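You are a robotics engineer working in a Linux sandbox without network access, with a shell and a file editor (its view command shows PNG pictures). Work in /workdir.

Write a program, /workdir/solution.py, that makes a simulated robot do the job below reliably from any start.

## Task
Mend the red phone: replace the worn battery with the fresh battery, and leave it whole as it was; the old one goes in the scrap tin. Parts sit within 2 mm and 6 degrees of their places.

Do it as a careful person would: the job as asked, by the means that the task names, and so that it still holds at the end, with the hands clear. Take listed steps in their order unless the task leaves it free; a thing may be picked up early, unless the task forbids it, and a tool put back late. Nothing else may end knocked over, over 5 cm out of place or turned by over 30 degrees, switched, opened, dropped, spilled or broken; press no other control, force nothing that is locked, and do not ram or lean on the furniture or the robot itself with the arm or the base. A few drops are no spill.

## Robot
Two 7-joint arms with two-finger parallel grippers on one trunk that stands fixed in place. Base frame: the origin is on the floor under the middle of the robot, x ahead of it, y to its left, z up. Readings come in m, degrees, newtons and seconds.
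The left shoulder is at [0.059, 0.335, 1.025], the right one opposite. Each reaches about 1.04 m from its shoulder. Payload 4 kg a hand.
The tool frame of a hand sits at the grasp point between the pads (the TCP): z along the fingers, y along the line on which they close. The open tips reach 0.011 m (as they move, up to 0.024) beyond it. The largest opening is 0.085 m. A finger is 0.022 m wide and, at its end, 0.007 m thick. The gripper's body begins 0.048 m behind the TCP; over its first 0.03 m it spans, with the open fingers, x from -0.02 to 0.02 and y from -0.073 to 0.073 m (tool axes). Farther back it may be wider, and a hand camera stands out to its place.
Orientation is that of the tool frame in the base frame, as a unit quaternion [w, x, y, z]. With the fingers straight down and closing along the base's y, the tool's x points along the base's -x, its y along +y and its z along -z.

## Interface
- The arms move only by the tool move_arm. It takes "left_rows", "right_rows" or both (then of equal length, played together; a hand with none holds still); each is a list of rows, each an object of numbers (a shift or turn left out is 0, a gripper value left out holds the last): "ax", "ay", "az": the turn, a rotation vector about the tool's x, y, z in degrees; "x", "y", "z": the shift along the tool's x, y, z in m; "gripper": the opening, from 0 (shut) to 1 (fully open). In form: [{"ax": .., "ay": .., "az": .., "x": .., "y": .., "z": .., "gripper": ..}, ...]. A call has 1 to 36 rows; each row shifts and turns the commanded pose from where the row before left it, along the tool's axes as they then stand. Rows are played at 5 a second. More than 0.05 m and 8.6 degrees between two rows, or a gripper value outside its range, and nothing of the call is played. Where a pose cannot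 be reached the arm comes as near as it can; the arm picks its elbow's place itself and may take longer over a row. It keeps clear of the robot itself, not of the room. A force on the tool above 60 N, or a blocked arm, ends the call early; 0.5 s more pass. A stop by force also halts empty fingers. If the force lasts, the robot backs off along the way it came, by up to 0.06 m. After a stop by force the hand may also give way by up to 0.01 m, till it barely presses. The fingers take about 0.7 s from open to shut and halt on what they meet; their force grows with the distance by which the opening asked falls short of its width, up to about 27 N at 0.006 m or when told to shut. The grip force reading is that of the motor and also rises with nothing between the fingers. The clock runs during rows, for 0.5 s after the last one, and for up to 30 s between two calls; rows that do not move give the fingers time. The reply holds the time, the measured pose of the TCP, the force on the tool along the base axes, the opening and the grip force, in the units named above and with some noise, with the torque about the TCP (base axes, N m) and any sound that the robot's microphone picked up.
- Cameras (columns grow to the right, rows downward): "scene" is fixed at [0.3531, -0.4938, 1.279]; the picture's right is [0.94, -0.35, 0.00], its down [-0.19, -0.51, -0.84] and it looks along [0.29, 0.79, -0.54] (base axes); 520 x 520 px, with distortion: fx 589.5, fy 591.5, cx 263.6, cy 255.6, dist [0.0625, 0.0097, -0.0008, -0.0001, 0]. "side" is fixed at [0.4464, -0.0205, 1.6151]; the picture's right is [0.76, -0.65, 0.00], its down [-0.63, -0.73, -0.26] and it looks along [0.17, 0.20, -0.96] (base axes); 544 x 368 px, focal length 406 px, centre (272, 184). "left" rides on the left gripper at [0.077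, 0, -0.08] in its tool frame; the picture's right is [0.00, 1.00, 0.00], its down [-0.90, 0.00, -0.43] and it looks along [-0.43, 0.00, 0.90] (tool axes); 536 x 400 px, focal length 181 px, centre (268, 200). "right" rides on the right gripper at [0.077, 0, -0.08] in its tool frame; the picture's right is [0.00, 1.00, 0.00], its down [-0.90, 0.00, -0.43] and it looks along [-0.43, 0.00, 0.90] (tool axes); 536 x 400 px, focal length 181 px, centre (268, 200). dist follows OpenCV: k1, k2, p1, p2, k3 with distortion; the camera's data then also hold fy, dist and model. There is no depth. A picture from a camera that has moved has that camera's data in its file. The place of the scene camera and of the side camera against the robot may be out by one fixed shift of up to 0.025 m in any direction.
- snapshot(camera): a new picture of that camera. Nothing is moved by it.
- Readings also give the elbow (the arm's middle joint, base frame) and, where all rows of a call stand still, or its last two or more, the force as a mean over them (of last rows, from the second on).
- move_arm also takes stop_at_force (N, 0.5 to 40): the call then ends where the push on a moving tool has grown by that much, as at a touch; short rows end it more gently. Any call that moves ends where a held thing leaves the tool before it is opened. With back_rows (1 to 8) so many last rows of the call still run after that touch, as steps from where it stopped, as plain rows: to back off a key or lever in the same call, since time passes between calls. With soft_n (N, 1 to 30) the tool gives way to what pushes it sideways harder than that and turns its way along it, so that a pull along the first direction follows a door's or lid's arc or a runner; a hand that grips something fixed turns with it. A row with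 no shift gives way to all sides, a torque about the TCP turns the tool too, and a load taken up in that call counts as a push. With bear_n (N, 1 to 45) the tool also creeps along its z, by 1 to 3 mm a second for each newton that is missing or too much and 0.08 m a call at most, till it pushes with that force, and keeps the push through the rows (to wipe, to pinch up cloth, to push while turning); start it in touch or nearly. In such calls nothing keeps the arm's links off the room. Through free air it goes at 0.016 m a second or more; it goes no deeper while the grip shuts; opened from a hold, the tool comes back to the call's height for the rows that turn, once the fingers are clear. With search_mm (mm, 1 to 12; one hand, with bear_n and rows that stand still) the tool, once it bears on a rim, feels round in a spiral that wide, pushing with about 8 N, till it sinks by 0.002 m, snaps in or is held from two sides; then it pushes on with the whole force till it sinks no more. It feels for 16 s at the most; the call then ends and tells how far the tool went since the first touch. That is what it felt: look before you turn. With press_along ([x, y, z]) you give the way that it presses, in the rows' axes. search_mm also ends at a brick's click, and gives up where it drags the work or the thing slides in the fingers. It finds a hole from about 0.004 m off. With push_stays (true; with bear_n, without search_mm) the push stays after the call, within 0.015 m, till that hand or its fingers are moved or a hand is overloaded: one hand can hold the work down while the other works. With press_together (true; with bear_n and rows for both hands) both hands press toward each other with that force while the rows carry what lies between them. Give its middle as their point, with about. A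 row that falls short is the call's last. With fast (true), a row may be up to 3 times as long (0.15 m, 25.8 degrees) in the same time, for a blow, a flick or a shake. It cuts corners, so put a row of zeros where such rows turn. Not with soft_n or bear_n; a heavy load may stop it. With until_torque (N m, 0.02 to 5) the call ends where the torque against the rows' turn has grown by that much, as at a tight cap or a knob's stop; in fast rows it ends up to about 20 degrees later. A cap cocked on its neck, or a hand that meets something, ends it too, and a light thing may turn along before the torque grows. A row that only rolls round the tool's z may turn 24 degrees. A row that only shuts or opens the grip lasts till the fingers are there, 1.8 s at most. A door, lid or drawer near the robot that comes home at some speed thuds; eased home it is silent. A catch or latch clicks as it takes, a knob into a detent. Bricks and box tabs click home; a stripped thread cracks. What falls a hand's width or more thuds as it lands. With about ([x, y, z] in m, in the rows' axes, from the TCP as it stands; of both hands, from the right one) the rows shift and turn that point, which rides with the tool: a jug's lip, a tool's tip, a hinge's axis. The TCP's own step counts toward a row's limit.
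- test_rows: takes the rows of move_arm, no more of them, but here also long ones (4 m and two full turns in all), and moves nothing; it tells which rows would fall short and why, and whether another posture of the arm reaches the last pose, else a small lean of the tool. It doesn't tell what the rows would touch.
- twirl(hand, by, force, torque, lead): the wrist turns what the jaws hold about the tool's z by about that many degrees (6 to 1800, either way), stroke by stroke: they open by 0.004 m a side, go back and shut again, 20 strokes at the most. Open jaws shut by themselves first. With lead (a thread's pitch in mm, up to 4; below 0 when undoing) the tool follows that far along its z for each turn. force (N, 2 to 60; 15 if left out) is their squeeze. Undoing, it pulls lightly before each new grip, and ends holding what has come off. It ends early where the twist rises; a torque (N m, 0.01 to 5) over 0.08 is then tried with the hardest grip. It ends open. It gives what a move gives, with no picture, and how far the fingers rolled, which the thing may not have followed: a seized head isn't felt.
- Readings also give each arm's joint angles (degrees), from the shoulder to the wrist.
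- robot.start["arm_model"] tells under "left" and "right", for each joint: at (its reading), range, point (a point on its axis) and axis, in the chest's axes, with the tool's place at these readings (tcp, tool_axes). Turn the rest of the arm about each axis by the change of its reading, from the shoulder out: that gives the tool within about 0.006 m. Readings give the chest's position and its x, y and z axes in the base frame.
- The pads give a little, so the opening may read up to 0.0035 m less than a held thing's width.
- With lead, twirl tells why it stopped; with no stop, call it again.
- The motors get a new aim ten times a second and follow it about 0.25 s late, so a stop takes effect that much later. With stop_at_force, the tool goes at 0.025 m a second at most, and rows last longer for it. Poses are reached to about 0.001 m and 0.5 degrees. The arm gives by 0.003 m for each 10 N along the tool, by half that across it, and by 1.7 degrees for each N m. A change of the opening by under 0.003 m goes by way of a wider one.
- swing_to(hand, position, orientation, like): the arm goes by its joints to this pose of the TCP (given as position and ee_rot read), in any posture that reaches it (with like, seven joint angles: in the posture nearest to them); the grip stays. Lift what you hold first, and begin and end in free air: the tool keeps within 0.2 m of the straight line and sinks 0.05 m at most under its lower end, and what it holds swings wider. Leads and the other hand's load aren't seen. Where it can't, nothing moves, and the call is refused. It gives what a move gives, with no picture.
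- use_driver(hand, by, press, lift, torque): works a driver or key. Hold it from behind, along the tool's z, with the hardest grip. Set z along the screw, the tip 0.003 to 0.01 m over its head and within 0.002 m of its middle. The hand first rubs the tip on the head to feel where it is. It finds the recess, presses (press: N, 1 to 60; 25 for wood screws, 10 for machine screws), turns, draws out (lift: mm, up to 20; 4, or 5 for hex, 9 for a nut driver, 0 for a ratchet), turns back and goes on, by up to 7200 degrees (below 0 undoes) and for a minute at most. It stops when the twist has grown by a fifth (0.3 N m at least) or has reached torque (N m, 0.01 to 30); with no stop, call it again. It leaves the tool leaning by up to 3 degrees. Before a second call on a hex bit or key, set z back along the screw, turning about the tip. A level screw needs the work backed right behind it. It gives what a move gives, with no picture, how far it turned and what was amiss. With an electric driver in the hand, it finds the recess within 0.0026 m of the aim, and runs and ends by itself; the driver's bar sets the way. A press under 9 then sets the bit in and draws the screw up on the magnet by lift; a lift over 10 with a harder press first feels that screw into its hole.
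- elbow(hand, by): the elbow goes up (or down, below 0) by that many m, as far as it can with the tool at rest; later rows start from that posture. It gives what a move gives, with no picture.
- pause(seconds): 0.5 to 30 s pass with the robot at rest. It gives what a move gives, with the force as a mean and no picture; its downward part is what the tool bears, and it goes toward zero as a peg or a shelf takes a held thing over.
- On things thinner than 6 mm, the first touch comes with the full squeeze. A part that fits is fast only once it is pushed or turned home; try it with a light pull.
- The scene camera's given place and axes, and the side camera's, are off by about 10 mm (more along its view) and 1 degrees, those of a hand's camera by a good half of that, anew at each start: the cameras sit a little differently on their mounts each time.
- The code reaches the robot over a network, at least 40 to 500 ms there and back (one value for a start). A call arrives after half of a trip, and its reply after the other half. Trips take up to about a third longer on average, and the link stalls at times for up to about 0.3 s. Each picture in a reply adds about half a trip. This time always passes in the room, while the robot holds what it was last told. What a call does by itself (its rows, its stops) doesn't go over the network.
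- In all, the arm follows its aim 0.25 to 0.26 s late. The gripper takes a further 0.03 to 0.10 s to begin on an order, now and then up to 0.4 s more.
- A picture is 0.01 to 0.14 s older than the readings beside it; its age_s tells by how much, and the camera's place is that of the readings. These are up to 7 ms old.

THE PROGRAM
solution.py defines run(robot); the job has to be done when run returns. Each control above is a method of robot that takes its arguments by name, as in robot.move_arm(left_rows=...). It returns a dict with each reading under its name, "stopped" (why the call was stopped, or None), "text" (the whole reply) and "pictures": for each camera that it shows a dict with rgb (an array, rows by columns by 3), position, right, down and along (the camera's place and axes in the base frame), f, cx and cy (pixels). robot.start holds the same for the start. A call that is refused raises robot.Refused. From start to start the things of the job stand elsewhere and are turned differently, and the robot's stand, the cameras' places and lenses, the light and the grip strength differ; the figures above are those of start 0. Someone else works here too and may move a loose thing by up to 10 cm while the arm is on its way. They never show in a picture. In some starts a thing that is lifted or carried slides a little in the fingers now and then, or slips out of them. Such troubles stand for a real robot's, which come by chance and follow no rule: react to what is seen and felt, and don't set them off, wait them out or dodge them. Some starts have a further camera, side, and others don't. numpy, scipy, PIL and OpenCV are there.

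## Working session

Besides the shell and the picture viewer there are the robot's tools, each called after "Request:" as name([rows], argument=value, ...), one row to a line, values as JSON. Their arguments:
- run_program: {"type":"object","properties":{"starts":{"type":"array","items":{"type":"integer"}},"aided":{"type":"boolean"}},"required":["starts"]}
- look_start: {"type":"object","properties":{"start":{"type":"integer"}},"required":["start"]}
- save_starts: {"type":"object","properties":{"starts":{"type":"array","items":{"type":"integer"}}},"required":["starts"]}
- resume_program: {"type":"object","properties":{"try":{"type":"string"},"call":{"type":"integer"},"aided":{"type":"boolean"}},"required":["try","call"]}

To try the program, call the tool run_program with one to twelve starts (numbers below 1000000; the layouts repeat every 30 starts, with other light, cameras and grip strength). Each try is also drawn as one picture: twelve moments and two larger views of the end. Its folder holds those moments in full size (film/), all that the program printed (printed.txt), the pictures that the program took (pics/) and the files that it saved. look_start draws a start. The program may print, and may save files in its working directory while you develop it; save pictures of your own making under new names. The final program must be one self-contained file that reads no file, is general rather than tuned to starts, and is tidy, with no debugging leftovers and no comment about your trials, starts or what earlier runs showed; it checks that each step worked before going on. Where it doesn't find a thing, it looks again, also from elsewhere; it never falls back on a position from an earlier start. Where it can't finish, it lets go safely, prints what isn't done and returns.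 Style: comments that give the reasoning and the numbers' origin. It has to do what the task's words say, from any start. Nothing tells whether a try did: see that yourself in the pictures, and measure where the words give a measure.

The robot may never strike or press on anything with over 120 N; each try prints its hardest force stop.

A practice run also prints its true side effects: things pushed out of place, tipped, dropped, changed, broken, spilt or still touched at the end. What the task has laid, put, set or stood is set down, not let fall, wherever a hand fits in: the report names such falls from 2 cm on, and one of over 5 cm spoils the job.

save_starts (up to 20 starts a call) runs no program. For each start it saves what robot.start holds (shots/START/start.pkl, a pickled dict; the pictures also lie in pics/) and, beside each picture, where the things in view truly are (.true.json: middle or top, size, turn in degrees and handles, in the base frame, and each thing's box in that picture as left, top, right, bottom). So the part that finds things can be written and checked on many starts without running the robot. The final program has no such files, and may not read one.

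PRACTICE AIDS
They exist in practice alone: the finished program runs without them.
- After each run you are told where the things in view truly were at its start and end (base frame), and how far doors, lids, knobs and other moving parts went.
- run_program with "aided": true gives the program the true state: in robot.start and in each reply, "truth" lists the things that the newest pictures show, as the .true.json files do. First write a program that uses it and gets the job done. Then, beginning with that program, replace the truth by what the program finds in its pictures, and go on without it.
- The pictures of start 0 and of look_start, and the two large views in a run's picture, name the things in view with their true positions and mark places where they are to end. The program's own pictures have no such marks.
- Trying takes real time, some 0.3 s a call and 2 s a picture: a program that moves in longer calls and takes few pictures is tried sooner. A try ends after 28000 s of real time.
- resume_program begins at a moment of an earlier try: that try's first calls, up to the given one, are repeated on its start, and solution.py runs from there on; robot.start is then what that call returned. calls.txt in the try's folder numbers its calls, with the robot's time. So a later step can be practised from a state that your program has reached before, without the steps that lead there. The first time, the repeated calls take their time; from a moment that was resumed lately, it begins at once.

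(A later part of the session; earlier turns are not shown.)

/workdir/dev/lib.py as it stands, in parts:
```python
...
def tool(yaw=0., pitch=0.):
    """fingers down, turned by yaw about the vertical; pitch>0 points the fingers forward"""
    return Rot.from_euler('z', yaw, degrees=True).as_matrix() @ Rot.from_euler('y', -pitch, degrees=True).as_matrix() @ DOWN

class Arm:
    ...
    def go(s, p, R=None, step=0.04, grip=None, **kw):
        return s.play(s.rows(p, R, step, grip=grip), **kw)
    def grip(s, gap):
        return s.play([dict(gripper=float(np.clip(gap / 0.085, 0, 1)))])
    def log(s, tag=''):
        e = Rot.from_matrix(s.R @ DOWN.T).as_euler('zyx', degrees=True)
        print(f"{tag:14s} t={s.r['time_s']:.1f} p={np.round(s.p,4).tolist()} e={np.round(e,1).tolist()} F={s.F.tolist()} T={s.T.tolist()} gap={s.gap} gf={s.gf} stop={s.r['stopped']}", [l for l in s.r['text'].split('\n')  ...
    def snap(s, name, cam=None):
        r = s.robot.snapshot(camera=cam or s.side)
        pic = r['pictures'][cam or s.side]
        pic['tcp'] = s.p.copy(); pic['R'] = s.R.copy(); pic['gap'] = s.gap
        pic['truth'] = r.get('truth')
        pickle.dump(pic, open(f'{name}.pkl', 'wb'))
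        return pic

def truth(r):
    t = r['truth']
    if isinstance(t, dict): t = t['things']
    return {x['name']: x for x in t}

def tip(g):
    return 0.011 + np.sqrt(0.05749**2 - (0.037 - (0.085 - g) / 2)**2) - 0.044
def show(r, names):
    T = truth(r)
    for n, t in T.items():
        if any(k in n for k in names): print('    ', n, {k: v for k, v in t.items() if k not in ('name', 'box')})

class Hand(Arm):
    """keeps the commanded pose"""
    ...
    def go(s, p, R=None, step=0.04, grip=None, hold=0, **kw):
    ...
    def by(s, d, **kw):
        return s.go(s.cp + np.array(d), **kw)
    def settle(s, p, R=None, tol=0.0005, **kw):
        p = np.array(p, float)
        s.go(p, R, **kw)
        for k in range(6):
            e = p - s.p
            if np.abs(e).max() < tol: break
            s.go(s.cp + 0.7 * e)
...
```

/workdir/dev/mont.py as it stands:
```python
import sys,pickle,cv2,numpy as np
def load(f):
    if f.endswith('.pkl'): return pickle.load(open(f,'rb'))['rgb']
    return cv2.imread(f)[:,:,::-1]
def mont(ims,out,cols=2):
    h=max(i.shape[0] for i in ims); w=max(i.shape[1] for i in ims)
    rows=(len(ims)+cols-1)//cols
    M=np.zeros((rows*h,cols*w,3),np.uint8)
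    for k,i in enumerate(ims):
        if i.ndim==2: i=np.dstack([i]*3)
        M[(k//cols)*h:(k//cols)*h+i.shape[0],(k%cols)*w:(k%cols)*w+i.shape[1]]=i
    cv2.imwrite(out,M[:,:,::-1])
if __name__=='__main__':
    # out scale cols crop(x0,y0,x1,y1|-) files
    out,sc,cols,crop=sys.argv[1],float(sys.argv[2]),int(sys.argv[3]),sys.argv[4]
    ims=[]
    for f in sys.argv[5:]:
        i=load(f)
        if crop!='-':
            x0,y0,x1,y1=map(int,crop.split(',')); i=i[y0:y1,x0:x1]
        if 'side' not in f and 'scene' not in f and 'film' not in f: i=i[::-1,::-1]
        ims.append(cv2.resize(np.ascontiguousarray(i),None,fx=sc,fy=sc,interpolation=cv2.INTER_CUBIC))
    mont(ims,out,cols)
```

View /tmp/a.png

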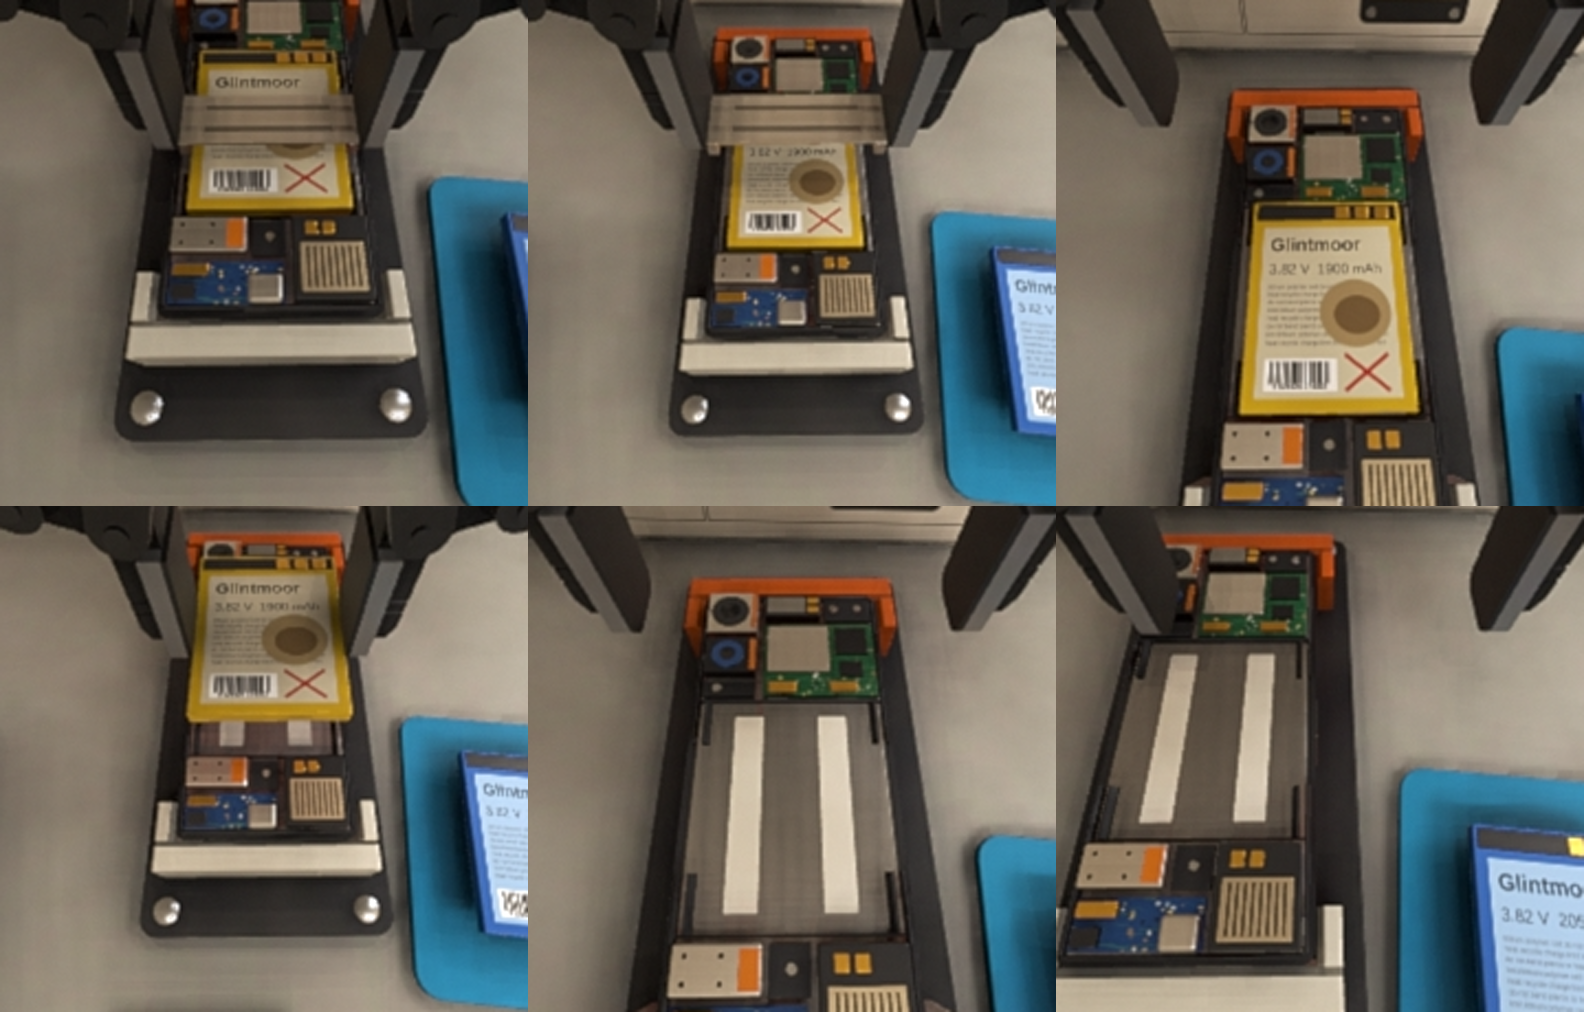

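```bash
cd /workdir; python3 - <<'E'
s=open('dev/lib.py').read()
s=s.replace("""stop={s.r['stopped']}", [l for l in s.r['text'].split('\\n') if not l.startswith(('left_','right_','time_s','chest','left joints','right joints'))])""","""", [l[:17] if 'as much as was asked' in l else l for l in s.r['text'].split('\\n') if not l.startswith(('left_','right_','time_s','chest','left joints','right joints'))])""")
s=s.replace("""print('    ', n, {k: v for k, v in t.items() if k not in ('name', 'box')})""","""print('    ', n, t.get('centre'), t.get('yaw'), t.get('tilt'), t.get('foot_top_z'))""")
open('dev/lib.py','w').write(s)
E
cat > dev/e5.py <<'E'
def pick(L, name, w, ztip, opening):
    t = truth(L.robot.snapshot(camera='side'))[name]
    xy = t['centre'][:2]; R = tool(t['yaw'] + 90)
    L.go([*xy, 0.82], R, grip=opening)
    L.settle([*xy, ztip + 0.031])
    L.go([*L.cp[:2], ztip + tip(w)], step=0.002, stop_at_force=4)
    L.grip(0); L.log('grip')
    L.go([*L.cp[:2], 0.81], step=0.01)
def tests(L, name, xy, z0, offs):
    for dx, dy, yaw in offs:
        print('OFFSET', dx, dy, yaw)
        L.settle([xy[0] + dx / 1000, xy[1] + dy / 1000, z0 + 0.009], tool(yaw), tol=0.0004)
        L.go([*L.cp[:2], z0 - 0.005], step=0.001, stop_at_force=3); L.log(' touch')
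        for k in range(3):
            L.by([0, 0, -0.002], step=0.001, hold=3); L.log(' press')
            if 'click' in L.r['text']: break
        show(L.robot.snapshot(camera='left'), [name])
        L.go([*L.cp[:2], z0 + 0.012], step=0.003); L.log(' out')
def run(robot):
    L = Hand(robot, 'left')
    pick(L, 'fresh battery', 0.045, 0.7533, 0.058)
    L.go([0.671, 0.05, 0.81], tool()); show(L.snap('held'), ['fresh'])
    tests(L, 'fresh', (0.671, 0.05), 0.7648 + tip(0.045), [(0, 0, 0), (1, 0, 0), (2, 0, 0), (-2, 0, 0), (0, 1, 0), (0, 2, 0), (0, 0, 3), (3.5, 0, 0), (0, -3.5, 0), (0,0,0)])
E
cat dev/lib.py dev/e5.py > solution.py
```

```text
(no output)
```

Request:
resume_program(try="006_start0", call=77, aided=true)

```text
start 0: the program ran to its end; ended at 306 s after 124 calls; force stops 0; side effects: bs fresh is still touched; picture: runs/007_start0/film.png
truly, at the start (base frame, m): red phone body middle [0.678, 0.05, 0.765], turned -90.0 degrees; fresh battery middle [0.614, -0.041, 0.754], turned -96.0 degrees; red back shell middle [0.678, 0.05, 0.768], turned -90.0 degrees; tin top [0.594, 0.21, 0.744], turned -79.0 degrees; scrap tin middle [0.594, 0.21, 0.755], turned -79.0 degrees; door lever middle [0.339, 0.522, 1.021], turned to -0.0 degrees (shut 0.0, open 40.0); new screen middle [0.585, -0.164, 0.753], turned -90.0 degrees; battery mat middle [0.614, -0.041, 0.746], turned -96.0 degrees; blue phone middle [0.585, -0.256, 0.756], turned -90.0 degrees; press parts mat middle [0.662, -0.21, 0.746], turned -90.0 degrees; pressure plate middle [0.739, -0.164, 0.756], turned -90.0 degrees; red phone leaflet middle [0.866, 0.135, 0.885], turned -92.0 degrees; yellow rubber pad middle [0.739, -0.256, 0.754], turned -90.0 degrees
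truly, at the end (base frame, m): red phone body middle [0.678, 0.05, 0.765], turned -90.0 degrees; fresh battery middle [0.67, 0.05, 0.779], turned -90.0 degrees; battery strap middle [0.55, 0.07, 0.743], turned -90.0 degrees; red back shell middle [0.68, 0.34, 0.744], turned -90.0 degrees; worn battery middle [0.595, 0.208, 0.746], turned -90.0 degrees; tin top [0.594, 0.21, 0.744], turned -79.0 degrees; battery mat middle [0.614, -0.041, 0.746], turned -96.0 degrees; scrap tin middle [0.594, 0.21, 0.755], turned -79.0 degrees; red phone leaflet middle [0.866, 0.135, 0.885], turned -92.0 degrees; pressure plate middle [0.739, -0.164, 0.756], turned -90.0 degrees; new screen middle [0.585, -0.164, 0.753], turned -90.0 degrees; press parts mat middle [0.662, -0.21, 0.746], turned -90.0 degrees; yellow rubber pad middle [0.739, -0.256, 0.754], turned -90.0 degrees; blue phone middle [0.585, -0.256, 0.756], turned -90.0 degrees
truly, parts that move: door lever turns from 0 (shut) to 40 (open) degrees: -0 at the start, -0 to -0 on the way, -0 at the end
, 0.05, 0.768] -87.0 0 [0.765, 0.77]
 out           t=252.0 p=[0.6707, 0.0497, 0.7992] e=[3.1, -0.1, 0.1] F=[0.2, -0.1, 0.1] T=[-0.02, 0.0, -0.01] gap=0.0451 gf=26.9  []
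OFFSET 3.5 0 0
 touch         t=261.7 p=[0.6752, 0.0495, 0.7883] e=[-0.1, -0.1, 0.1] F=[-0.9, 0.5, 0.8] T=[0.02, -0.03, 0.04] gap=0.0451 gf=26.7  ['stopped in row 12']
 press         t=263.7 p=[0.6756, 0.0493, 0.7882] e=[0.0, -0.3, 0.1] F=[-0.4, 0.9, 3.1] T=[0.07, -0.09, 0.02] gap=0.0451 gf=26.5  []
 press         t=265.8 p=[0.6758, 0.0492, 0.7882] e=[0.0, -0.5, 0.1] F=[-0.7, 0.4, 3.2] T=[0.02, -0.15, -0.02] gap=0.0451 gf=26.6  []
 press         t=267.9 p=[0.6763, 0.049, 0.7881] e=[0.0, -0.7, 0.1] F=[-1.2, 0.2, 6.9] T=[0.04, -0.15, 0.01] gap=0.0451 gf=27.1  []
     fresh battery [0.676, 0.049, 0.769] -90.0 0 [0.766, 0.771]
 out           t=270.6 p=[0.6748, 0.0496, 0.799] e=[-0.1, -0.1, 0.1] F=[-0.3, 0.4, -0.3] T=[0.01, 0.01, -0.01] gap=0.0451 gf=26.9  []
OFFSET 0 -3.5 0
 touch         t=276.9 p=[0.6717, 0.0466, 0.7871] e=[0.0, -0.1, 0.1] F=[-0.1, -0.2, 1.3] T=[-0.03, -0.03, -0.04] gap=0.0451 gf=26.8  ['stopped in row 12']
 press         t=278.9 p=[0.6712, 0.0465, 0.7869] e=[-0.1, -0.3, -0.0] F=[-1.4, 0.1, 3.4] T=[-0.08, -0.04, -0.03] gap=0.0451 gf=26.9  []
 press         t=281.0 p=[0.6714, 0.0463, 0.7868] e=[-0.1, -0.3, -0.2] F=[0.1, 0.9, 6.3] T=[-0.11, 0.02, -0.01] gap=0.0451 gf=26.6  []
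 press         t=283.0 p=[0.6716, 0.0463, 0.7867] e=[-0.1, -0.3, -0.3] F=[-2.4, 2.2, 9.0] T=[-0.19, 0.04, -0.01] gap=0.0451 gf=26.5  []
     fresh battery [0.671, 0.046, 0.768] -90.0 1 [0.765, 0.77]
 out           t=285.7 p=[0.6705, 0.0468, 0.7984] e=[0.0, -0.1, 0.1] F=[0.5, 0.3, -1.2] T=[-0.01, 0.01, -0.03] gap=0.0451 gf=26.5  []
OFFSET 0 0 0
 touch         t=296.4 p=[0.6713, 0.0501, 0.7854] e=[-0.1, -0.1, 0.1] F=[0.3, 1.2, -0.2] T=[-0.03, -0.04, -0.01] gap=0.0451 gf=26.9  ['stopped in row 12']
 press         t=298.5 p=[0.6713, 0.0502, 0.7853] e=[0.0, -0.2, -0.0] F=[1.4, -0.2, 1.7] T=[0.02, 0.01, 0.02] gap=0.0451 gf=26.7  []
 press         t=300.5 p=[0.6714, 0.0501, 0.7853] e=[0.0, -0.2, 0.1] F=[1.9, 0.6, 4.6] T=[0.03, -0.01, -0.01] gap=0.0451 gf=26.8  ['heard: snap']
 press         t=302.6 p=[0.6716, 0.0501, 0.7852] e=[-0.1, -0.2, 0.1] F=[-0.1, 0.8, 8.9] T=[0.04, 0.04, -0.02] gap=0.0451 gf=26.8  []
     fresh battery [0.671, 0.05, 0.766] -90.0 0 [0.764, 0.768]
 out           t=305.4 p=[0.6706, 0.0497, 0.799] e=[-0.1, -0.1, 0.1] F=[1.0, -0.6, 0.1] T=[0.0, -0.03, -0.03] gap=0.0451 gf=27.1  ['heard: pop']
```

```bash
cd /workdir; R=$(ls -d runs/* | tail -1); cut -c1-190 $R/printed.txt | sed 's/ \+/ /g; s/gf=[0-9.]*//; s/t=[0-9.]*//'
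```

```text
grip  p=[0.6141, -0.042, 0.7738] e=[-6.1, 0.0, -0.0] F=[0.4, -0.5, 0.5] T=[0.01, -0.02, 0.02] gap=0.0451  []
 fresh battery [0.672, 0.051, 0.789] -90.0 0 [0.786, 0.791]
OFFSET 0 0 0
 touch  p=[0.6712, 0.0496, 0.7868] e=[-0.1, -0.0, 0.2] F=[0.9, 0.6, 0.7] T=[0.03, 0.01, -0.01] gap=0.0451  ['stopped in row 13']
 press  p=[0.6712, 0.0499, 0.7853] e=[-0.1, -0.0, 0.1] F=[2.0, 0.0, 1.7] T=[0.0, -0.02, -0.01] gap=0.0451  []
 press  p=[0.6712, 0.0499, 0.7853] e=[-0.1, -0.1, 0.1] F=[2.6, 0.7, 4.3] T=[0.04, 0.07, -0.01] gap=0.0451  ['heard: snap']
 press  p=[0.6714, 0.0499, 0.7853] e=[-0.1, -0.1, 0.1] F=[0.6, 0.7, 7.0] T=[0.06, 0.08, 0.01] gap=0.0451  []
 fresh battery [0.671, 0.05, 0.766] -90.0 0 [0.763, 0.768]
 out  p=[0.6707, 0.0498, 0.7979] e=[-0.1, -0.0, 0.1] F=[0.4, 0.2, -1.4] T=[-0.02, -0.05, 0.04] gap=0.0451  ['heard: pop']
OFFSET 1 0 0
 touch  p=[0.6716, 0.0498, 0.7854] e=[-0.1, -0.0, 0.1] F=[-0.2, -0.7, 0.3] T=[-0.03, 0.0, 0.04] gap=0.0451  ['stopped in row 13']
 press  p=[0.6715, 0.0498, 0.7853] e=[-0.1, -0.0, 0.1] F=[-0.2, 1.2, 4.0] T=[0.08, 0.03, -0.03] gap=0.0451  ['heard: snap']
 press  p=[0.6715, 0.0498, 0.7853] e=[-0.1, -0.0, 0.1] F=[-1.0, 1.3, 5.3] T=[0.03, 0.03, -0.01] gap=0.0451  []
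 press  p=[0.6715, 0.0499, 0.7853] e=[-0.1, -0.1, 0.1] F=[-1.1, 2.4, 8.4] T=[0.04, 0.13, -0.04] gap=0.0451  []
 fresh battery [0.671, 0.05, 0.766] -90.0 0 [0.763, 0.768]
 out  p=[0.6707, 0.0499, 0.7986] e=[-0.1, -0.0, 0.1] F=[0.2, 0.4, 0.2] T=[0.0, 0.0, 0.02] gap=0.0451  ['heard: pop']
OFFSET 2 0 0
 touch  p=[0.6722, 0.0496, 0.7868] e=[-0.1, -0.0, 0.1] F=[0.6, -0.9, 1.1] T=[-0.01, -0.03, 0.04] gap=0.0451  ['stopped in row 11']
 press  p=[0.672, 0.0498, 0.7854] e=[-0.1, -0.0, 0.1] F=[-1.7, 0.4, 2.0] T=[0.02, 0.04, 0.02] gap=0.0451  []
 press  p=[0.6719, 0.0498, 0.7854] e=[-0.1, -0.0, 0.1] F=[-1.5, 0.9, 4.0] T=[0.04, 0.05, 0.03] gap=0.0451  ['heard: snap']
 press  p=[0.672, 0.0497, 0.7854] e=[-0.1, -0.0, 0.2] F=[-4.3, 2.1, 6.8] T=[0.06, 0.04, -0.02] gap=0.0451  []
 fresh battery [0.671, 0.05, 0.766] -90.0 0 [0.763, 0.768]
 out  p=[0.6729, 0.0496, 0.7992] e=[-0.1, -0.0, 0.1] F=[0.3, 0.2, -0.8] T=[0.01, -0.02, 0.01] gap=0.0451  ['heard: pop']
OFFSET -2 0 0
 touch  p=[0.6694, 0.05, 0.7903] e=[-0.1, -0.0, 0.1] F=[0.7, -0.8, 1.3] T=[0.02, 0.05, -0.01] gap=0.0451  ['stopped in row 10']
 press  p=[0.6689, 0.0501, 0.7901] e=[-0.1, 0.1, 0.0] F=[0.1, 0.3, 3.6] T=[-0.03, 0.11, -0.03] gap=0.0451  []
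 press  p=[0.6691, 0.05, 0.79] e=[-0.1, 0.2, 0.0] F=[0.1, -0.6, 5.0] T=[-0.05, 0.18, -0.03] gap=0.0451  []
 press  p=[0.6694, 0.0497, 0.7896] e=[-0.2, 0.2, -0.1] F=[-1.4, 0.0, 8.2] T=[-0.04, 0.28, -0.09] gap=0.0451  []
 fresh battery [0.669, 0.05, 0.77] -90.0 1 [0.767, 0.773]
 out  p=[0.6687, 0.0499, 0.7992] e=[-0.1, -0.0, 0.1] F=[0.9, 0.2, 0.1] T=[0.01, 0.03, 0.01] gap=0.0451  []
OFFSET 0 1 0
 touch  p=[0.6709, 0.0506, 0.7868] e=[-0.1, -0.1, 0.1] F=[0.3, -2.1, 0.7] T=[-0.01, -0.05, -0.03] gap=0.0451  ['stopped in row 13']
 press  p=[0.6713, 0.0506, 0.7866] e=[-0.2, -0.1, -0.0] F=[-0.9, -2.7, 1.5] T=[-0.03, -0.04, -0.03] gap=0.0451  []
 press  p=[0.6717, 0.0503, 0.7855] e=[-0.1, -0.2, -0.0] F=[-0.7, -4.1, 2.6] T=[-0.02, -0.03, 0.02] gap=0.0451  ['heard: snap']
 press  p=[0.6717, 0.0503, 0.7855] e=[-0.1, -0.2, -0.0] F=[-0.5, -3.3, 5.0] T=[0.04, -0.03, -0.01] gap=0.0451  []
 fresh battery [0.671, 0.05, 0.766] -90.0 0 [0.763, 0.769]
 out  p=[0.671, 0.0506, 0.7983] e=[-0.1, -0.0, 0.1] F=[0.0, 1.0, 0.3] T=[-0.01, 0.02, 0.0] gap=0.0451  ['heard: pop']
OFFSET 0 2 0
 touch  p=[0.6712, 0.0508, 0.7869] e=[-0.1, -0.0, 0.1] F=[0.9, -1.7, 1.3] T=[0.01, -0.03, 0.02] gap=0.0451  ['stopped in row 14']
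 press  p=[0.6714, 0.0507, 0.7867] e=[-0.2, -0.2, 0.1] F=[-0.1, -2.2, 2.0] T=[-0.01, -0.09, -0.06] gap=0.0451  []
 press  p=[0.672, 0.0504, 0.7853] e=[-0.1, -0.2, -0.0] F=[-1.2, -2.0, 4.9] T=[0.03, -0.06, -0.02] gap=0.0451  ['heard: snap']
 press  p=[0.6719, 0.0504, 0.7853] e=[-0.1, -0.2, -0.0] F=[-0.7, -1.8, 6.8] T=[0.03, 0.0, 0.0] gap=0.0451  []
 fresh battery [0.671, 0.05, 0.766] -90.0 0 [0.763, 0.769]
 out  p=[0.6716, 0.0508, 0.7977] e=[-0.1, -0.0, 0.1] F=[0.2, 0.5, 0.4] T=[-0.03, 0.03, 0.02] gap=0.0451  ['heard: pop']
OFFSET 0 0 3
 touch  p=[0.6715, 0.0502, 0.7876] e=[2.7, 0.0, 0.1] F=[0.1, 0.1, 0.1] T=[-0.01, 0.0, 0.02] gap=0.0451  ['stopped in row 13']
 press  p=[0.6718, 0.0501, 0.7874] e=[2.7, -0.1, 0.2] F=[-0.6, 0.5, 2.0] T=[0.07, -0.07, 0.04] gap=0.0451  []
 press  p=[0.672, 0.05, 0.7872] e=[2.8, -0.5, 0.2] F=[-0.5, 0.1, 4.9] T=[0.13, -0.12, -0.01] gap=0.0451  []
 press  p=[0.6724, 0.0499, 0.7869] e=[2.6, -0.3, 0.0] F=[-0.8, 0.0, 5.8] T=[0.01, -0.13, -0.09] gap=0.0451  []
 fresh battery [0.672, 0.05, 0.768] -87.0 0 [0.765, 0.77]
 out  p=[0.6707, 0.0497, 0.7992] e=[3.1, -0.1, 0.1] F=[0.2, -0.1, 0.1] T=[-0.02, 0.0, -0.01] gap=0.0451  []
OFFSET 3.5 0 0
 touch  p=[0.6752, 0.0495, 0.7883] e=[-0.1, -0.1, 0.1] F=[-0.9, 0.5, 0.8] T=[0.02, -0.03, 0.04] gap=0.0451  ['stopped in row 12']
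 press  p=[0.6756, 0.0493, 0.7882] e=[0.0, -0.3, 0.1] F=[-0.4, 0.9, 3.1] T=[0.07, -0.09, 0.02] gap=0.0451  []
 press  p=[0.6758, 0.0492, 0.7882] e=[0.0, -0.5, 0.1] F=[-0.7, 0.4, 3.2] T=[0.02, -0.15, -0.02] gap=0.0451  []
 press  p=[0.6763, 0.049, 0.7881] e=[0.0, -0.7, 0.1] F=[-1.2, 0.2, 6.9] T=[0.04, -0.15, 0.01] gap=0.0451  []
 fresh battery [0.676, 0.049, 0.769] -90.0 0 [0.766, 0.771]
 out  p=[0.6748, 0.0496, 0.799] e=[-0.1, -0.1, 0.1] F=[-0.3, 0.4, -0.3] T=[0.01, 0.01, -0.01] gap=0.0451  []
OFFSET 0 -3.5 0
 touch  p=[0.6717, 0.0466, 0.7871] e=[0.0, -0.1, 0.1] F=[-0.1, -0.2, 1.3] T=[-0.03, -0.03, -0.04] gap=0.0451  ['stopped in row 12']
 press  p=[0.6712, 0.0465, 0.7869] e=[-0.1, -0.3, -0.0] F=[-1.4, 0.1, 3.4] T=[-0.08, -0.04, -0.03] gap=0.0451  []
 press  p=[0.6714, 0.0463, 0.7868] e=[-0.1, -0.3, -0.2] F=[0.1, 0.9, 6.3] T=[-0.11, 0.02, -0.01] gap=0.0451  []
 press  p=[0.6716, 0.0463, 0.7867] e=[-0.1, -0.3, -0.3] F=[-2.4, 2.2, 9.0] T=[-0.19, 0.04, -0.01] gap=0.0451  []
 fresh battery [0.671, 0.046, 0.768] -90.0 1 [0.765, 0.77]
 out  p=[0.6705, 0.0468, 0.7984] e=[0.0, -0.1, 0.1] F=[0.5, 0.3, -1.2] T=[-0.01, 0.01, -0.03] gap=0.0451  []
OFFSET 0 0 0
 touch  p=[0.6713, 0.0501, 0.7854] e=[-0.1, -0.1, 0.1] F=[0.3, 1.2, -0.2] T=[-0.03, -0.04, -0.01] gap=0.0451  ['stopped in row 12']
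 press  p=[0.6713, 0.0502, 0.7853] e=[0.0, -0.2, -0.0] F=[1.4, -0.2, 1.7] T=[0.02, 0.01, 0.02] gap=0.0451  []
 press  p=[0.6714, 0.0501, 0.7853] e=[0.0, -0.2, 0.1] F=[1.9, 0.6, 4.6] T=[0.03, -0.01, -0.01] gap=0.0451  ['heard: snap']
 press  p=[0.6716, 0.0501, 0.7852] e=[-0.1, -0.2, 0.1] F=[-0.1, 0.8, 8.9] T=[0.04, 0.04, -0.02] gap=0.0451  []
 fresh battery [0.671, 0.05, 0.766] -90.0 0 [0.764, 0.768]
 out  p=[0.6706, 0.0497, 0.799] e=[-0.1, -0.1, 0.1] F=[1.0, -0.6, 0.1] T=[0.0, -0.03, -0.03] gap=0.0451  ['heard: pop']
```

```bash
cd /workdir; python3 - <<'E'
s=open('dev/e5.py').read()
s=s[:s.index('def tests')]
s+='''
import builtins
LOG = open('log.txt', 'w')
def print(*a): builtins.print(*a, file=LOG, flush=True)
def tests(L, name, xy, z0, offs):
    for i, (dx, dy, yaw) in enumerate(offs):
        print('OFFSET', dx, dy, yaw)
        L.settle([xy[0] + dx / 1000, xy[1] + dy / 1000, z0 + 0.010], tool(yaw), tol=0.0004)
        L.go([*L.cp[:2], z0 - 0.005], step=0.002, stop_at_force=3); L.log(' touch')
        for k in range(6):
            L.by([0, 0, -0.002], step=0.001, hold=3)
            if 'heard' in L.r['text']: break
        L.log(' press%d' % k)
        show(L.robot.snapshot(camera='left'), [name])
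        if i < len(offs) - 1:
            L.go([*L.cp[:2], z0 + 0.012], step=0.003)
    L.by([0, 0, 0.002])
def run(robot):
    L = Hand(robot, 'left')
    pick(L, 'fresh battery', 0.045, 0.7533, 0.058)
    L.go([0.671, 0.05, 0.81], tool())
    tests(L, 'fresh', (0.671, 0.05), 0.7648 + tip(0.045), [(0, 0, 0)])
    L.grip(0.052); L.by([0, 0, 0.03])
    pick(L, 'battery strap', 0.053, 0.7415, 0.064)
    L.go([0.671, 0.05, 0.81], tool()); show(L.snap('held'), ['strap'])
    tests(L, 'strap', (0.671, 0.05), 0.765 + tip(0.053), [(0, 0, 0), (1.5, 0, 0), (3, 0, 0), (-2, 0, 0), (0, 1, 0), (0, 2, 0), (0, 0, 3), (0,0,0)])
    L.grip(0.06); L.by([0, 0, 0.03])
    pick(L, 'red back shell', 0.058, 0.7415, 0.068)
    L.go([0.678, 0.05, 0.81], tool()); show(L.snap('held2'), ['back'])
    tests(L, 'back', (0.678, 0.05), 0.765 + tip(0.058), [(0, 0, 0), (1, 0, 0), (2, 0, 0), (-2, 0, 0), (0, 1, 0), (0, 2, 0), (0, 0, 1), (0, 0, 2), (0,0,0)])
    L.grip(0.068); L.by([0, 0, 0.06]); L.snap('end')
'''
open('dev/e6.py','w').write(s)
E
cat dev/lib.py dev/e6.py > solution.py
```

```text
(no output)
```

Request:
resume_program(try="006_start0", call=77, aided=true)

```text
start 0: the program ran to its end; ended at 532 s after 269 calls; force stops 0; side effects: none; picture: runs/008_start0/film.png
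truly, at the start (base frame, m): red phone body middle [0.678, 0.05, 0.765], turned -90.0 degrees; fresh battery middle [0.614, -0.041, 0.754], turned -96.0 degrees; red back shell middle [0.678, 0.05, 0.768], turned -90.0 degrees; tin top [0.594, 0.21, 0.744], turned -79.0 degrees; scrap tin middle [0.594, 0.21, 0.755], turned -79.0 degrees; door lever middle [0.339, 0.522, 1.021], turned to -0.0 degrees (shut 0.0, open 40.0); new screen middle [0.585, -0.164, 0.753], turned -90.0 degrees; battery mat middle [0.614, -0.041, 0.746], turned -96.0 degrees; blue phone middle [0.585, -0.256, 0.756], turned -90.0 degrees; press parts mat middle [0.662, -0.21, 0.746], turned -90.0 degrees; pressure plate middle [0.739, -0.164, 0.756], turned -90.0 degrees; red phone leaflet middle [0.866, 0.135, 0.885], turned -92.0 degrees; yellow rubber pad middle [0.739, -0.256, 0.754], turned -90.0 degrees
truly, at the end (base frame, m): red phone body middle [0.678, 0.05, 0.765], turned -90.0 degrees; red back shell middle [0.678, 0.05, 0.768], turned -90.0 degrees; worn battery middle [0.595, 0.208, 0.746], turned -90.0 degrees; tin top [0.594, 0.21, 0.744], turned -79.0 degrees; battery mat middle [0.614, -0.041, 0.746], turned -96.0 degrees; red phone leaflet middle [0.866, 0.135, 0.885], turned -92.0 degrees; scrap tin middle [0.594, 0.21, 0.755], turned -79.0 degrees; pressure plate middle [0.739, -0.164, 0.756], turned -90.0 degrees; new screen middle [0.585, -0.164, 0.753], turned -90.0 degrees; press parts mat middle [0.662, -0.21, 0.746], turned -90.0 degrees; yellow rubber pad middle [0.739, -0.256, 0.754], turned -90.0 degrees; blue phone middle [0.585, -0.256, 0.756], turned -90.0 degrees
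truly, parts that move: door lever turns from 0 (shut) to 40 (open) degrees: -0 at the start, -0 to -0 on the way, -0 at the end
```

```bash
cd /workdir; R=$(ls -d runs/* | tail -1); cut -c1-190 $R/log.txt | sed 's/ \+/ /g; s/gf=[0-9.]*//; s/t=[0-9.]*//; s/gap=[0-9.]*//; s/..stopped in.*//; /touch/s/ e=.*//'
```

```text
grip  p=[0.6142, -0.0422, 0.7738] e=[-6.1, 0.0, -0.0] F=[0.2, -0.7, 0.6] T=[0.0, -0.02, 0.02]   []
OFFSET 0 0 0
 touch  p=[0.6716, 0.0496, 0.7922]
 press5  p=[0.6716, 0.0495, 0.7921] e=[-0.1, -0.1, -0.0] F=[-5.7, 2.6, 16.0] T=[0.04, 0.18, -0.01]   []
 fresh battery [0.671, 0.05, 0.766] -90.0 0 [0.764, 0.768]
grip  p=[0.5491, 0.0705, 0.7613] e=[-0.1, -0.1, 0.1] F=[-0.4, 0.1, 0.0] T=[-0.01, 0.03, -0.02]   []
 battery strap [0.674, 0.052, 0.789] -90.0 0 [0.786, 0.792]
OFFSET 0 0 0
 touch  p=[0.6698, 0.0497, 0.7847]
 press5  p=[0.6701, 0.0501, 0.784] e=[-0.1, -0.2, 0.1] F=[-10.3, 3.9, 16.3] T=[0.05, 0.08, 0.01]   []
 battery strap [0.671, 0.05, 0.767] -90.0 0 [0.764, 0.769]
OFFSET 1.5 0 0
 touch  p=[0.6711, 0.0494, 0.7843]
 press5  p=[0.6707, 0.0495, 0.7838] e=[-0.2, -0.1, 0.1] F=[-7.4, 1.9, 15.7] T=[0.09, 0.19, -0.06]   []
 battery strap [0.672, 0.05, 0.767] -90.0 0 [0.764, 0.77]
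OFFSET 3 0 0
 touch  p=[0.6741, 0.0506, 0.7838]
 press5  p=[0.6751, 0.05, 0.7835] e=[-0.1, -0.3, -0.0] F=[-5.8, 3.1, 16.7] T=[0.06, 0.17, -0.06]   []
 battery strap [0.676, 0.05, 0.767] -90.0 0 [0.764, 0.77]
OFFSET -2 0 0
 touch  p=[0.6702, 0.0499, 0.7846]
 press5  p=[0.6706, 0.0494, 0.7836] e=[-0.1, -0.3, -0.0] F=[-4.3, 2.9, 17.2] T=[0.05, 0.14, -0.03]   []
 battery strap [0.672, 0.049, 0.767] -90.0 0 [0.764, 0.77]
OFFSET 0 1 0
 touch  p=[0.6708, 0.05, 0.7841]
 press5  p=[0.6704, 0.0499, 0.7838] e=[-0.1, -0.1, 0.1] F=[-9.4, 3.5, 17.0] T=[0.04, 0.18, 0.03]   []
 battery strap [0.671, 0.05, 0.767] -90.0 0 [0.764, 0.77]
OFFSET 0 2 0
 touch  p=[0.6706, 0.0513, 0.7881]
 press5  p=[0.6734, 0.0516, 0.7846] e=[-0.1, -0.5, -0.5] F=[-3.4, 1.4, 11.9] T=[-0.26, 0.1, -0.02]   []
 battery strap [0.674, 0.051, 0.769] -90.0 4 [0.764, 0.774]
OFFSET 0 0 3
 touch  p=[0.6715, 0.0497, 0.788]
 press5  p=[0.6712, 0.0492, 0.7839] e=[2.9, -0.1, 0.1] F=[-5.6, 3.9, 10.3] T=[0.09, 0.08, -0.02]   ['heard: pop']
 battery strap [0.672, 0.049, 0.768] -87.0 4 [0.764, 0.773]
OFFSET 0 0 0
 touch  p=[0.6711, 0.0499, 0.7841]
 press5  p=[0.6718, 0.0498, 0.7835] e=[0.1, -0.2, 0.0] F=[-6.9, 3.0, 15.8] T=[0.01, 0.12, -0.01]   []
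 battery strap [0.672, 0.05, 0.768] -90.0 4 [0.764, 0.773]
grip  p=[0.6805, 0.3391, 0.7605] e=[0.1, -0.1, 0.1] F=[0.8, 0.2, 0.2] T=[0.01, 0.04, -0.01]   []
 red back shell [0.679, 0.055, 0.792] -90.0 0 [0.788, 0.796]
OFFSET 0 0 0
 touch  p=[0.6783, 0.05, 0.7839]
 press5  p=[0.6783, 0.0499, 0.7839] e=[0.1, -0.2, 0.2] F=[-7.0, 4.2, 18.3] T=[0.17, 0.22, -0.03]   []
 red back shell [0.678, 0.05, 0.768] -90.0 0 [0.764, 0.772]
OFFSET 1 0 0
 touch  p=[0.6788, 0.0503, 0.7851]
 press0  p=[0.6786, 0.0499, 0.784] e=[0.1, -0.2, 0.2] F=[-2.2, -1.1, 1.6] T=[0.1, -0.04, -0.04]   ['heard: snap']
 red back shell [0.678, 0.05, 0.768] -90.0 0 [0.764, 0.772]
OFFSET 2 0 0
 touch  p=[0.6788, 0.05, 0.7851]
 press1  p=[0.6784, 0.0498, 0.7837] e=[0.1, -0.1, 0.2] F=[-6.7, 1.7, 4.4] T=[0.1, -0.02, 0.05]   ['heard: snap']
 red back shell [0.678, 0.05, 0.768] -90.0 0 [0.763, 0.772]
OFFSET -2 0 0
 touch  p=[0.677, 0.0506, 0.7859]
 press2  p=[0.6784, 0.05, 0.784] e=[0.1, -0.2, 0.2] F=[3.5, -1.1, 3.6] T=[0.09, 0.11, -0.03]   ['heard: snap']
 red back shell [0.678, 0.05, 0.768] -90.0 0 [0.763, 0.772]
OFFSET 0 1 0
 touch  p=[0.6779, 0.0506, 0.7853]
 press1  p=[0.6783, 0.05, 0.7839] e=[0.0, -0.2, 0.2] F=[1.2, -3.6, 3.8] T=[0.08, 0.02, 0.0]   ['heard: snap']
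 red back shell [0.678, 0.05, 0.768] -90.0 0 [0.764, 0.772]
OFFSET 0 2 0
 touch  p=[0.6773, 0.051, 0.7857]
 press2  p=[0.6783, 0.05, 0.7838] e=[0.1, -0.2, 0.1] F=[-0.6, -1.9, 6.0] T=[0.14, 0.11, -0.02]   ['heard: snap']
 red back shell [0.678, 0.05, 0.768] -90.0 0 [0.764, 0.772]
OFFSET 0 0 1
 touch  p=[0.6781, 0.0498, 0.7857]
 press2  p=[0.6782, 0.0499, 0.7841] e=[0.3, -0.3, 0.2] F=[2.2, 1.4, 4.7] T=[0.14, 0.08, -0.25]   ['heard: snap']
 red back shell [0.678, 0.05, 0.768] -90.0 0 [0.764, 0.772]
OFFSET 0 0 2
 touch  p=[0.6782, 0.0499, 0.7863]
 press5  p=[0.6797, 0.0493, 0.7855] e=[1.3, -0.5, 0.1] F=[-3.5, 3.0, 13.9] T=[0.16, 0.2, -0.33]   []
 red back shell [0.679, 0.049, 0.769] -89.0 1 [0.763, 0.774]
OFFSET 0 0 0
 touch  p=[0.6789, 0.0496, 0.785]
 press1  p=[0.6785, 0.05, 0.7838] e=[-0.1, -0.6, 0.1] F=[-1.5, 0.1, 3.5] T=[0.01, -0.3, 0.0]   ['heard: snap']
 red back shell [0.678, 0.05, 0.768] -90.0 0 [0.763, 0.772]
```

```bash
cd /workdir; R=runs/008_start0; head -42 $R/log.txt | grep -e touch -e grip -e press| sed 's/ \+/ /g; s/e=.*F=/F=/; s/T=.*gap/gap/' | cut -c1-170; python3 dev/mont.py /tmp/a.png 2 4 170,70,370,270 $(ls $R/pics/*left.png | sed -n '2,3p;10,11p')
```

```text
grip t=127.6 p=[0.6142, -0.0422, 0.7738] F=[0.2, -0.7, 0.6] gap=0.0451 gf=26.6 []
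 touch t=137.2 p=[0.6716, 0.0496, 0.7922] F=[0.1, 0.1, 0.6] gap=0.0 gf=19.7 ['heard: snap', 'stopped in row 4 ']
 press5 t=149.5 p=[0.6716, 0.0495, 0.7921] F=[-5.7, 2.6, 16.0] gap=0.0 gf=16.8 []
grip t=167.3 p=[0.5491, 0.0705, 0.7613] F=[-0.4, 0.1, 0.0] gap=0.0526 gf=26.9 []
 touch t=181.2 p=[0.6698, 0.0497, 0.7847] F=[-2.3, 1.8, 0.8] gap=0.0526 gf=26.2 ['heard: snap', 'stopped in row 7 ']
 press5 t=193.7 p=[0.6701, 0.0501, 0.784] F=[-10.3, 3.9, 16.3] gap=0.0526 gf=26.8 []
 touch t=206.6 p=[0.6711, 0.0494, 0.7843] F=[-3.1, 1.4, 0.3] gap=0.0526 gf=27.1 ['heard: snap', 'stopped in row 8 ']
 press5 t=219.0 p=[0.6707, 0.0495, 0.7838] F=[-7.4, 1.9, 15.7] gap=0.0531 gf=26.8 []
 touch t=227.9 p=[0.6741, 0.0506, 0.7838] F=[0.8, 0.0, 0.5] gap=0.0531 gf=26.4 ['stopped in row 8 ']
 press5 t=240.2 p=[0.6751, 0.05, 0.7835] F=[-5.8, 3.1, 16.7] gap=0.0531 gf=26.9 []
 touch t=253.3 p=[0.6702, 0.0499, 0.7846] F=[-0.3, 0.3, 1.9] gap=0.0531 gf=26.4 ['stopped in row 8 ']
 press5 t=265.7 p=[0.6706, 0.0494, 0.7836] F=[-4.3, 2.9, 17.2] gap=0.0531 gf=27.2 []
 touch t=273.5 p=[0.6708, 0.05, 0.7841] F=[-3.6, 0.8, 0.7] gap=0.0531 gf=26.0 ['heard: snap', 'stopped in row 8 ']
 press5 t=285.8 p=[0.6704, 0.0499, 0.7838] F=[-9.4, 3.5, 17.0] gap=0.0531 gf=26.3 []
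 touch t=295.4 p=[0.6706, 0.0513, 0.7881] F=[0.7, -1.0, 0.8] gap=0.0531 gf=26.6 ['stopped in row 6 ']
 press5 t=307.8 p=[0.6734, 0.0516, 0.7846] F=[-3.4, 1.4, 11.9] gap=0.0533 gf=26.3 []
 touch t=317.1 p=[0.6715, 0.0497, 0.788] F=[0.5, 0.2, 0.7] gap=0.0533 gf=26.3 ['stopped in row 6 ']
 press5 t=330.1 p=[0.6712, 0.0492, 0.7839] F=[-5.6, 3.9, 10.3] gap=0.0533 gf=26.2 ['heard: pop']
 touch t=344.1 p=[0.6711, 0.0499, 0.7841] F=[-0.9, 0.0, -0.4] gap=0.0533 gf=26.7 ['stopped in row 8 ']
 press5 t=356.4 p=[0.6718, 0.0498, 0.7835] F=[-6.9, 3.0, 15.8] gap=0.0533 gf=26.1 []
grip t=371.6 p=[0.6805, 0.3391, 0.7605] F=[0.8, 0.2, 0.2] gap=0.0581 gf=27.0 []
```

View /tmp/a.png

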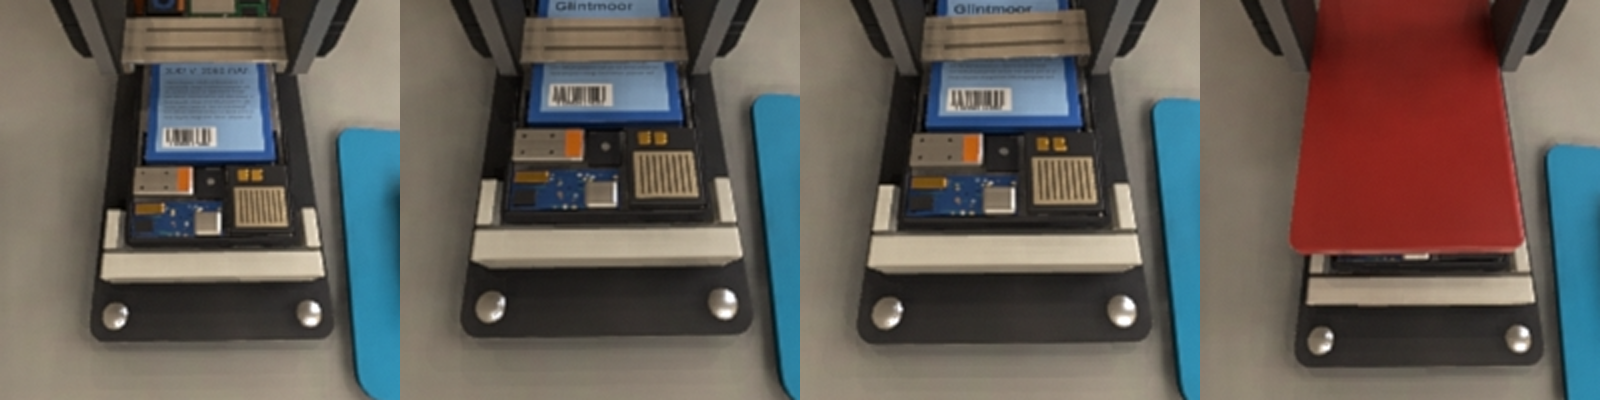

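```bash
cd /workdir; cat > dev/vis0.py <<'E'
import numpy as np, cv2, pickle
from scipy.spatial.transform import Rotation as Rot
def load(f): return pickle.load(open(f,'rb'))
def axes(p): return np.array([p['right'],p['down'],p['along']],float).T
def project(p, X, cal=np.zeros(6), f=None, k1=0.):
    A = axes(p); u,_,vt = np.linalg.svd(A); A = u@vt
    c = np.array(p['position']) + A@cal[:3]; A = A@Rot.from_rotvec(cal[3:6]).as_matrix()
    q = (X-c)@A; xy = q[...,:2]/q[...,2:]
    xy = xy*(1+k1*(xy**2).sum(-1,keepdims=True))
    return xy*(f or p['f']) + [p['cx']-0.5,p['cy']-0.5]
def rect(p, c, z, size, res, cal=np.zeros(6), yaw=0):
    """picture from above: up = +x, left = +y"""
    h,w = int(size[0]/res), int(size[1]/res)
    a,b = np.meshgrid(((h-1)/2-np.arange(h))*res, ((w-1)/2-np.arange(w))*res, indexing='ij')
    cs,sn=np.cos(np.radians(yaw)),np.sin(np.radians(yaw))
    X = np.dstack([c[0]+a*cs-b*sn, c[1]+a*sn+b*cs, np.full(a.shape,z)])
    uv = project(p,X,cal).astype(np.float32)
    return cv2.remap(np.ascontiguousarray(p['rgb']),uv[...,0],uv[...,1],cv2.INTER_CUBIC)
E
python3 - <<'E'
import sys; sys.path.insert(0,'dev')
from vis0 import *; from mont import mont
R='runs/006_start0/'
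ims=[rect(load('runs/003_start0/ph2.pkl'),(0.678,0.05),0.7715,(0.2,0.1),0.00025),
 rect(load(R+'laid0.pkl'),(0.68,0.34),0.7475,(0.2,0.1),0.00025),
 rect(load(R+'laid1.pkl'),(0.551,0.069),0.7455,(0.2,0.1),0.00025),
 rect(load(R+'laid2.pkl'),(0.596,0.209),0.7485,(0.2,0.14),0.00025)]
cv2.imwrite('/tmp/a.png',np.hstack(ims)[:,:,::-1])
E
```

```text
(no output)
```

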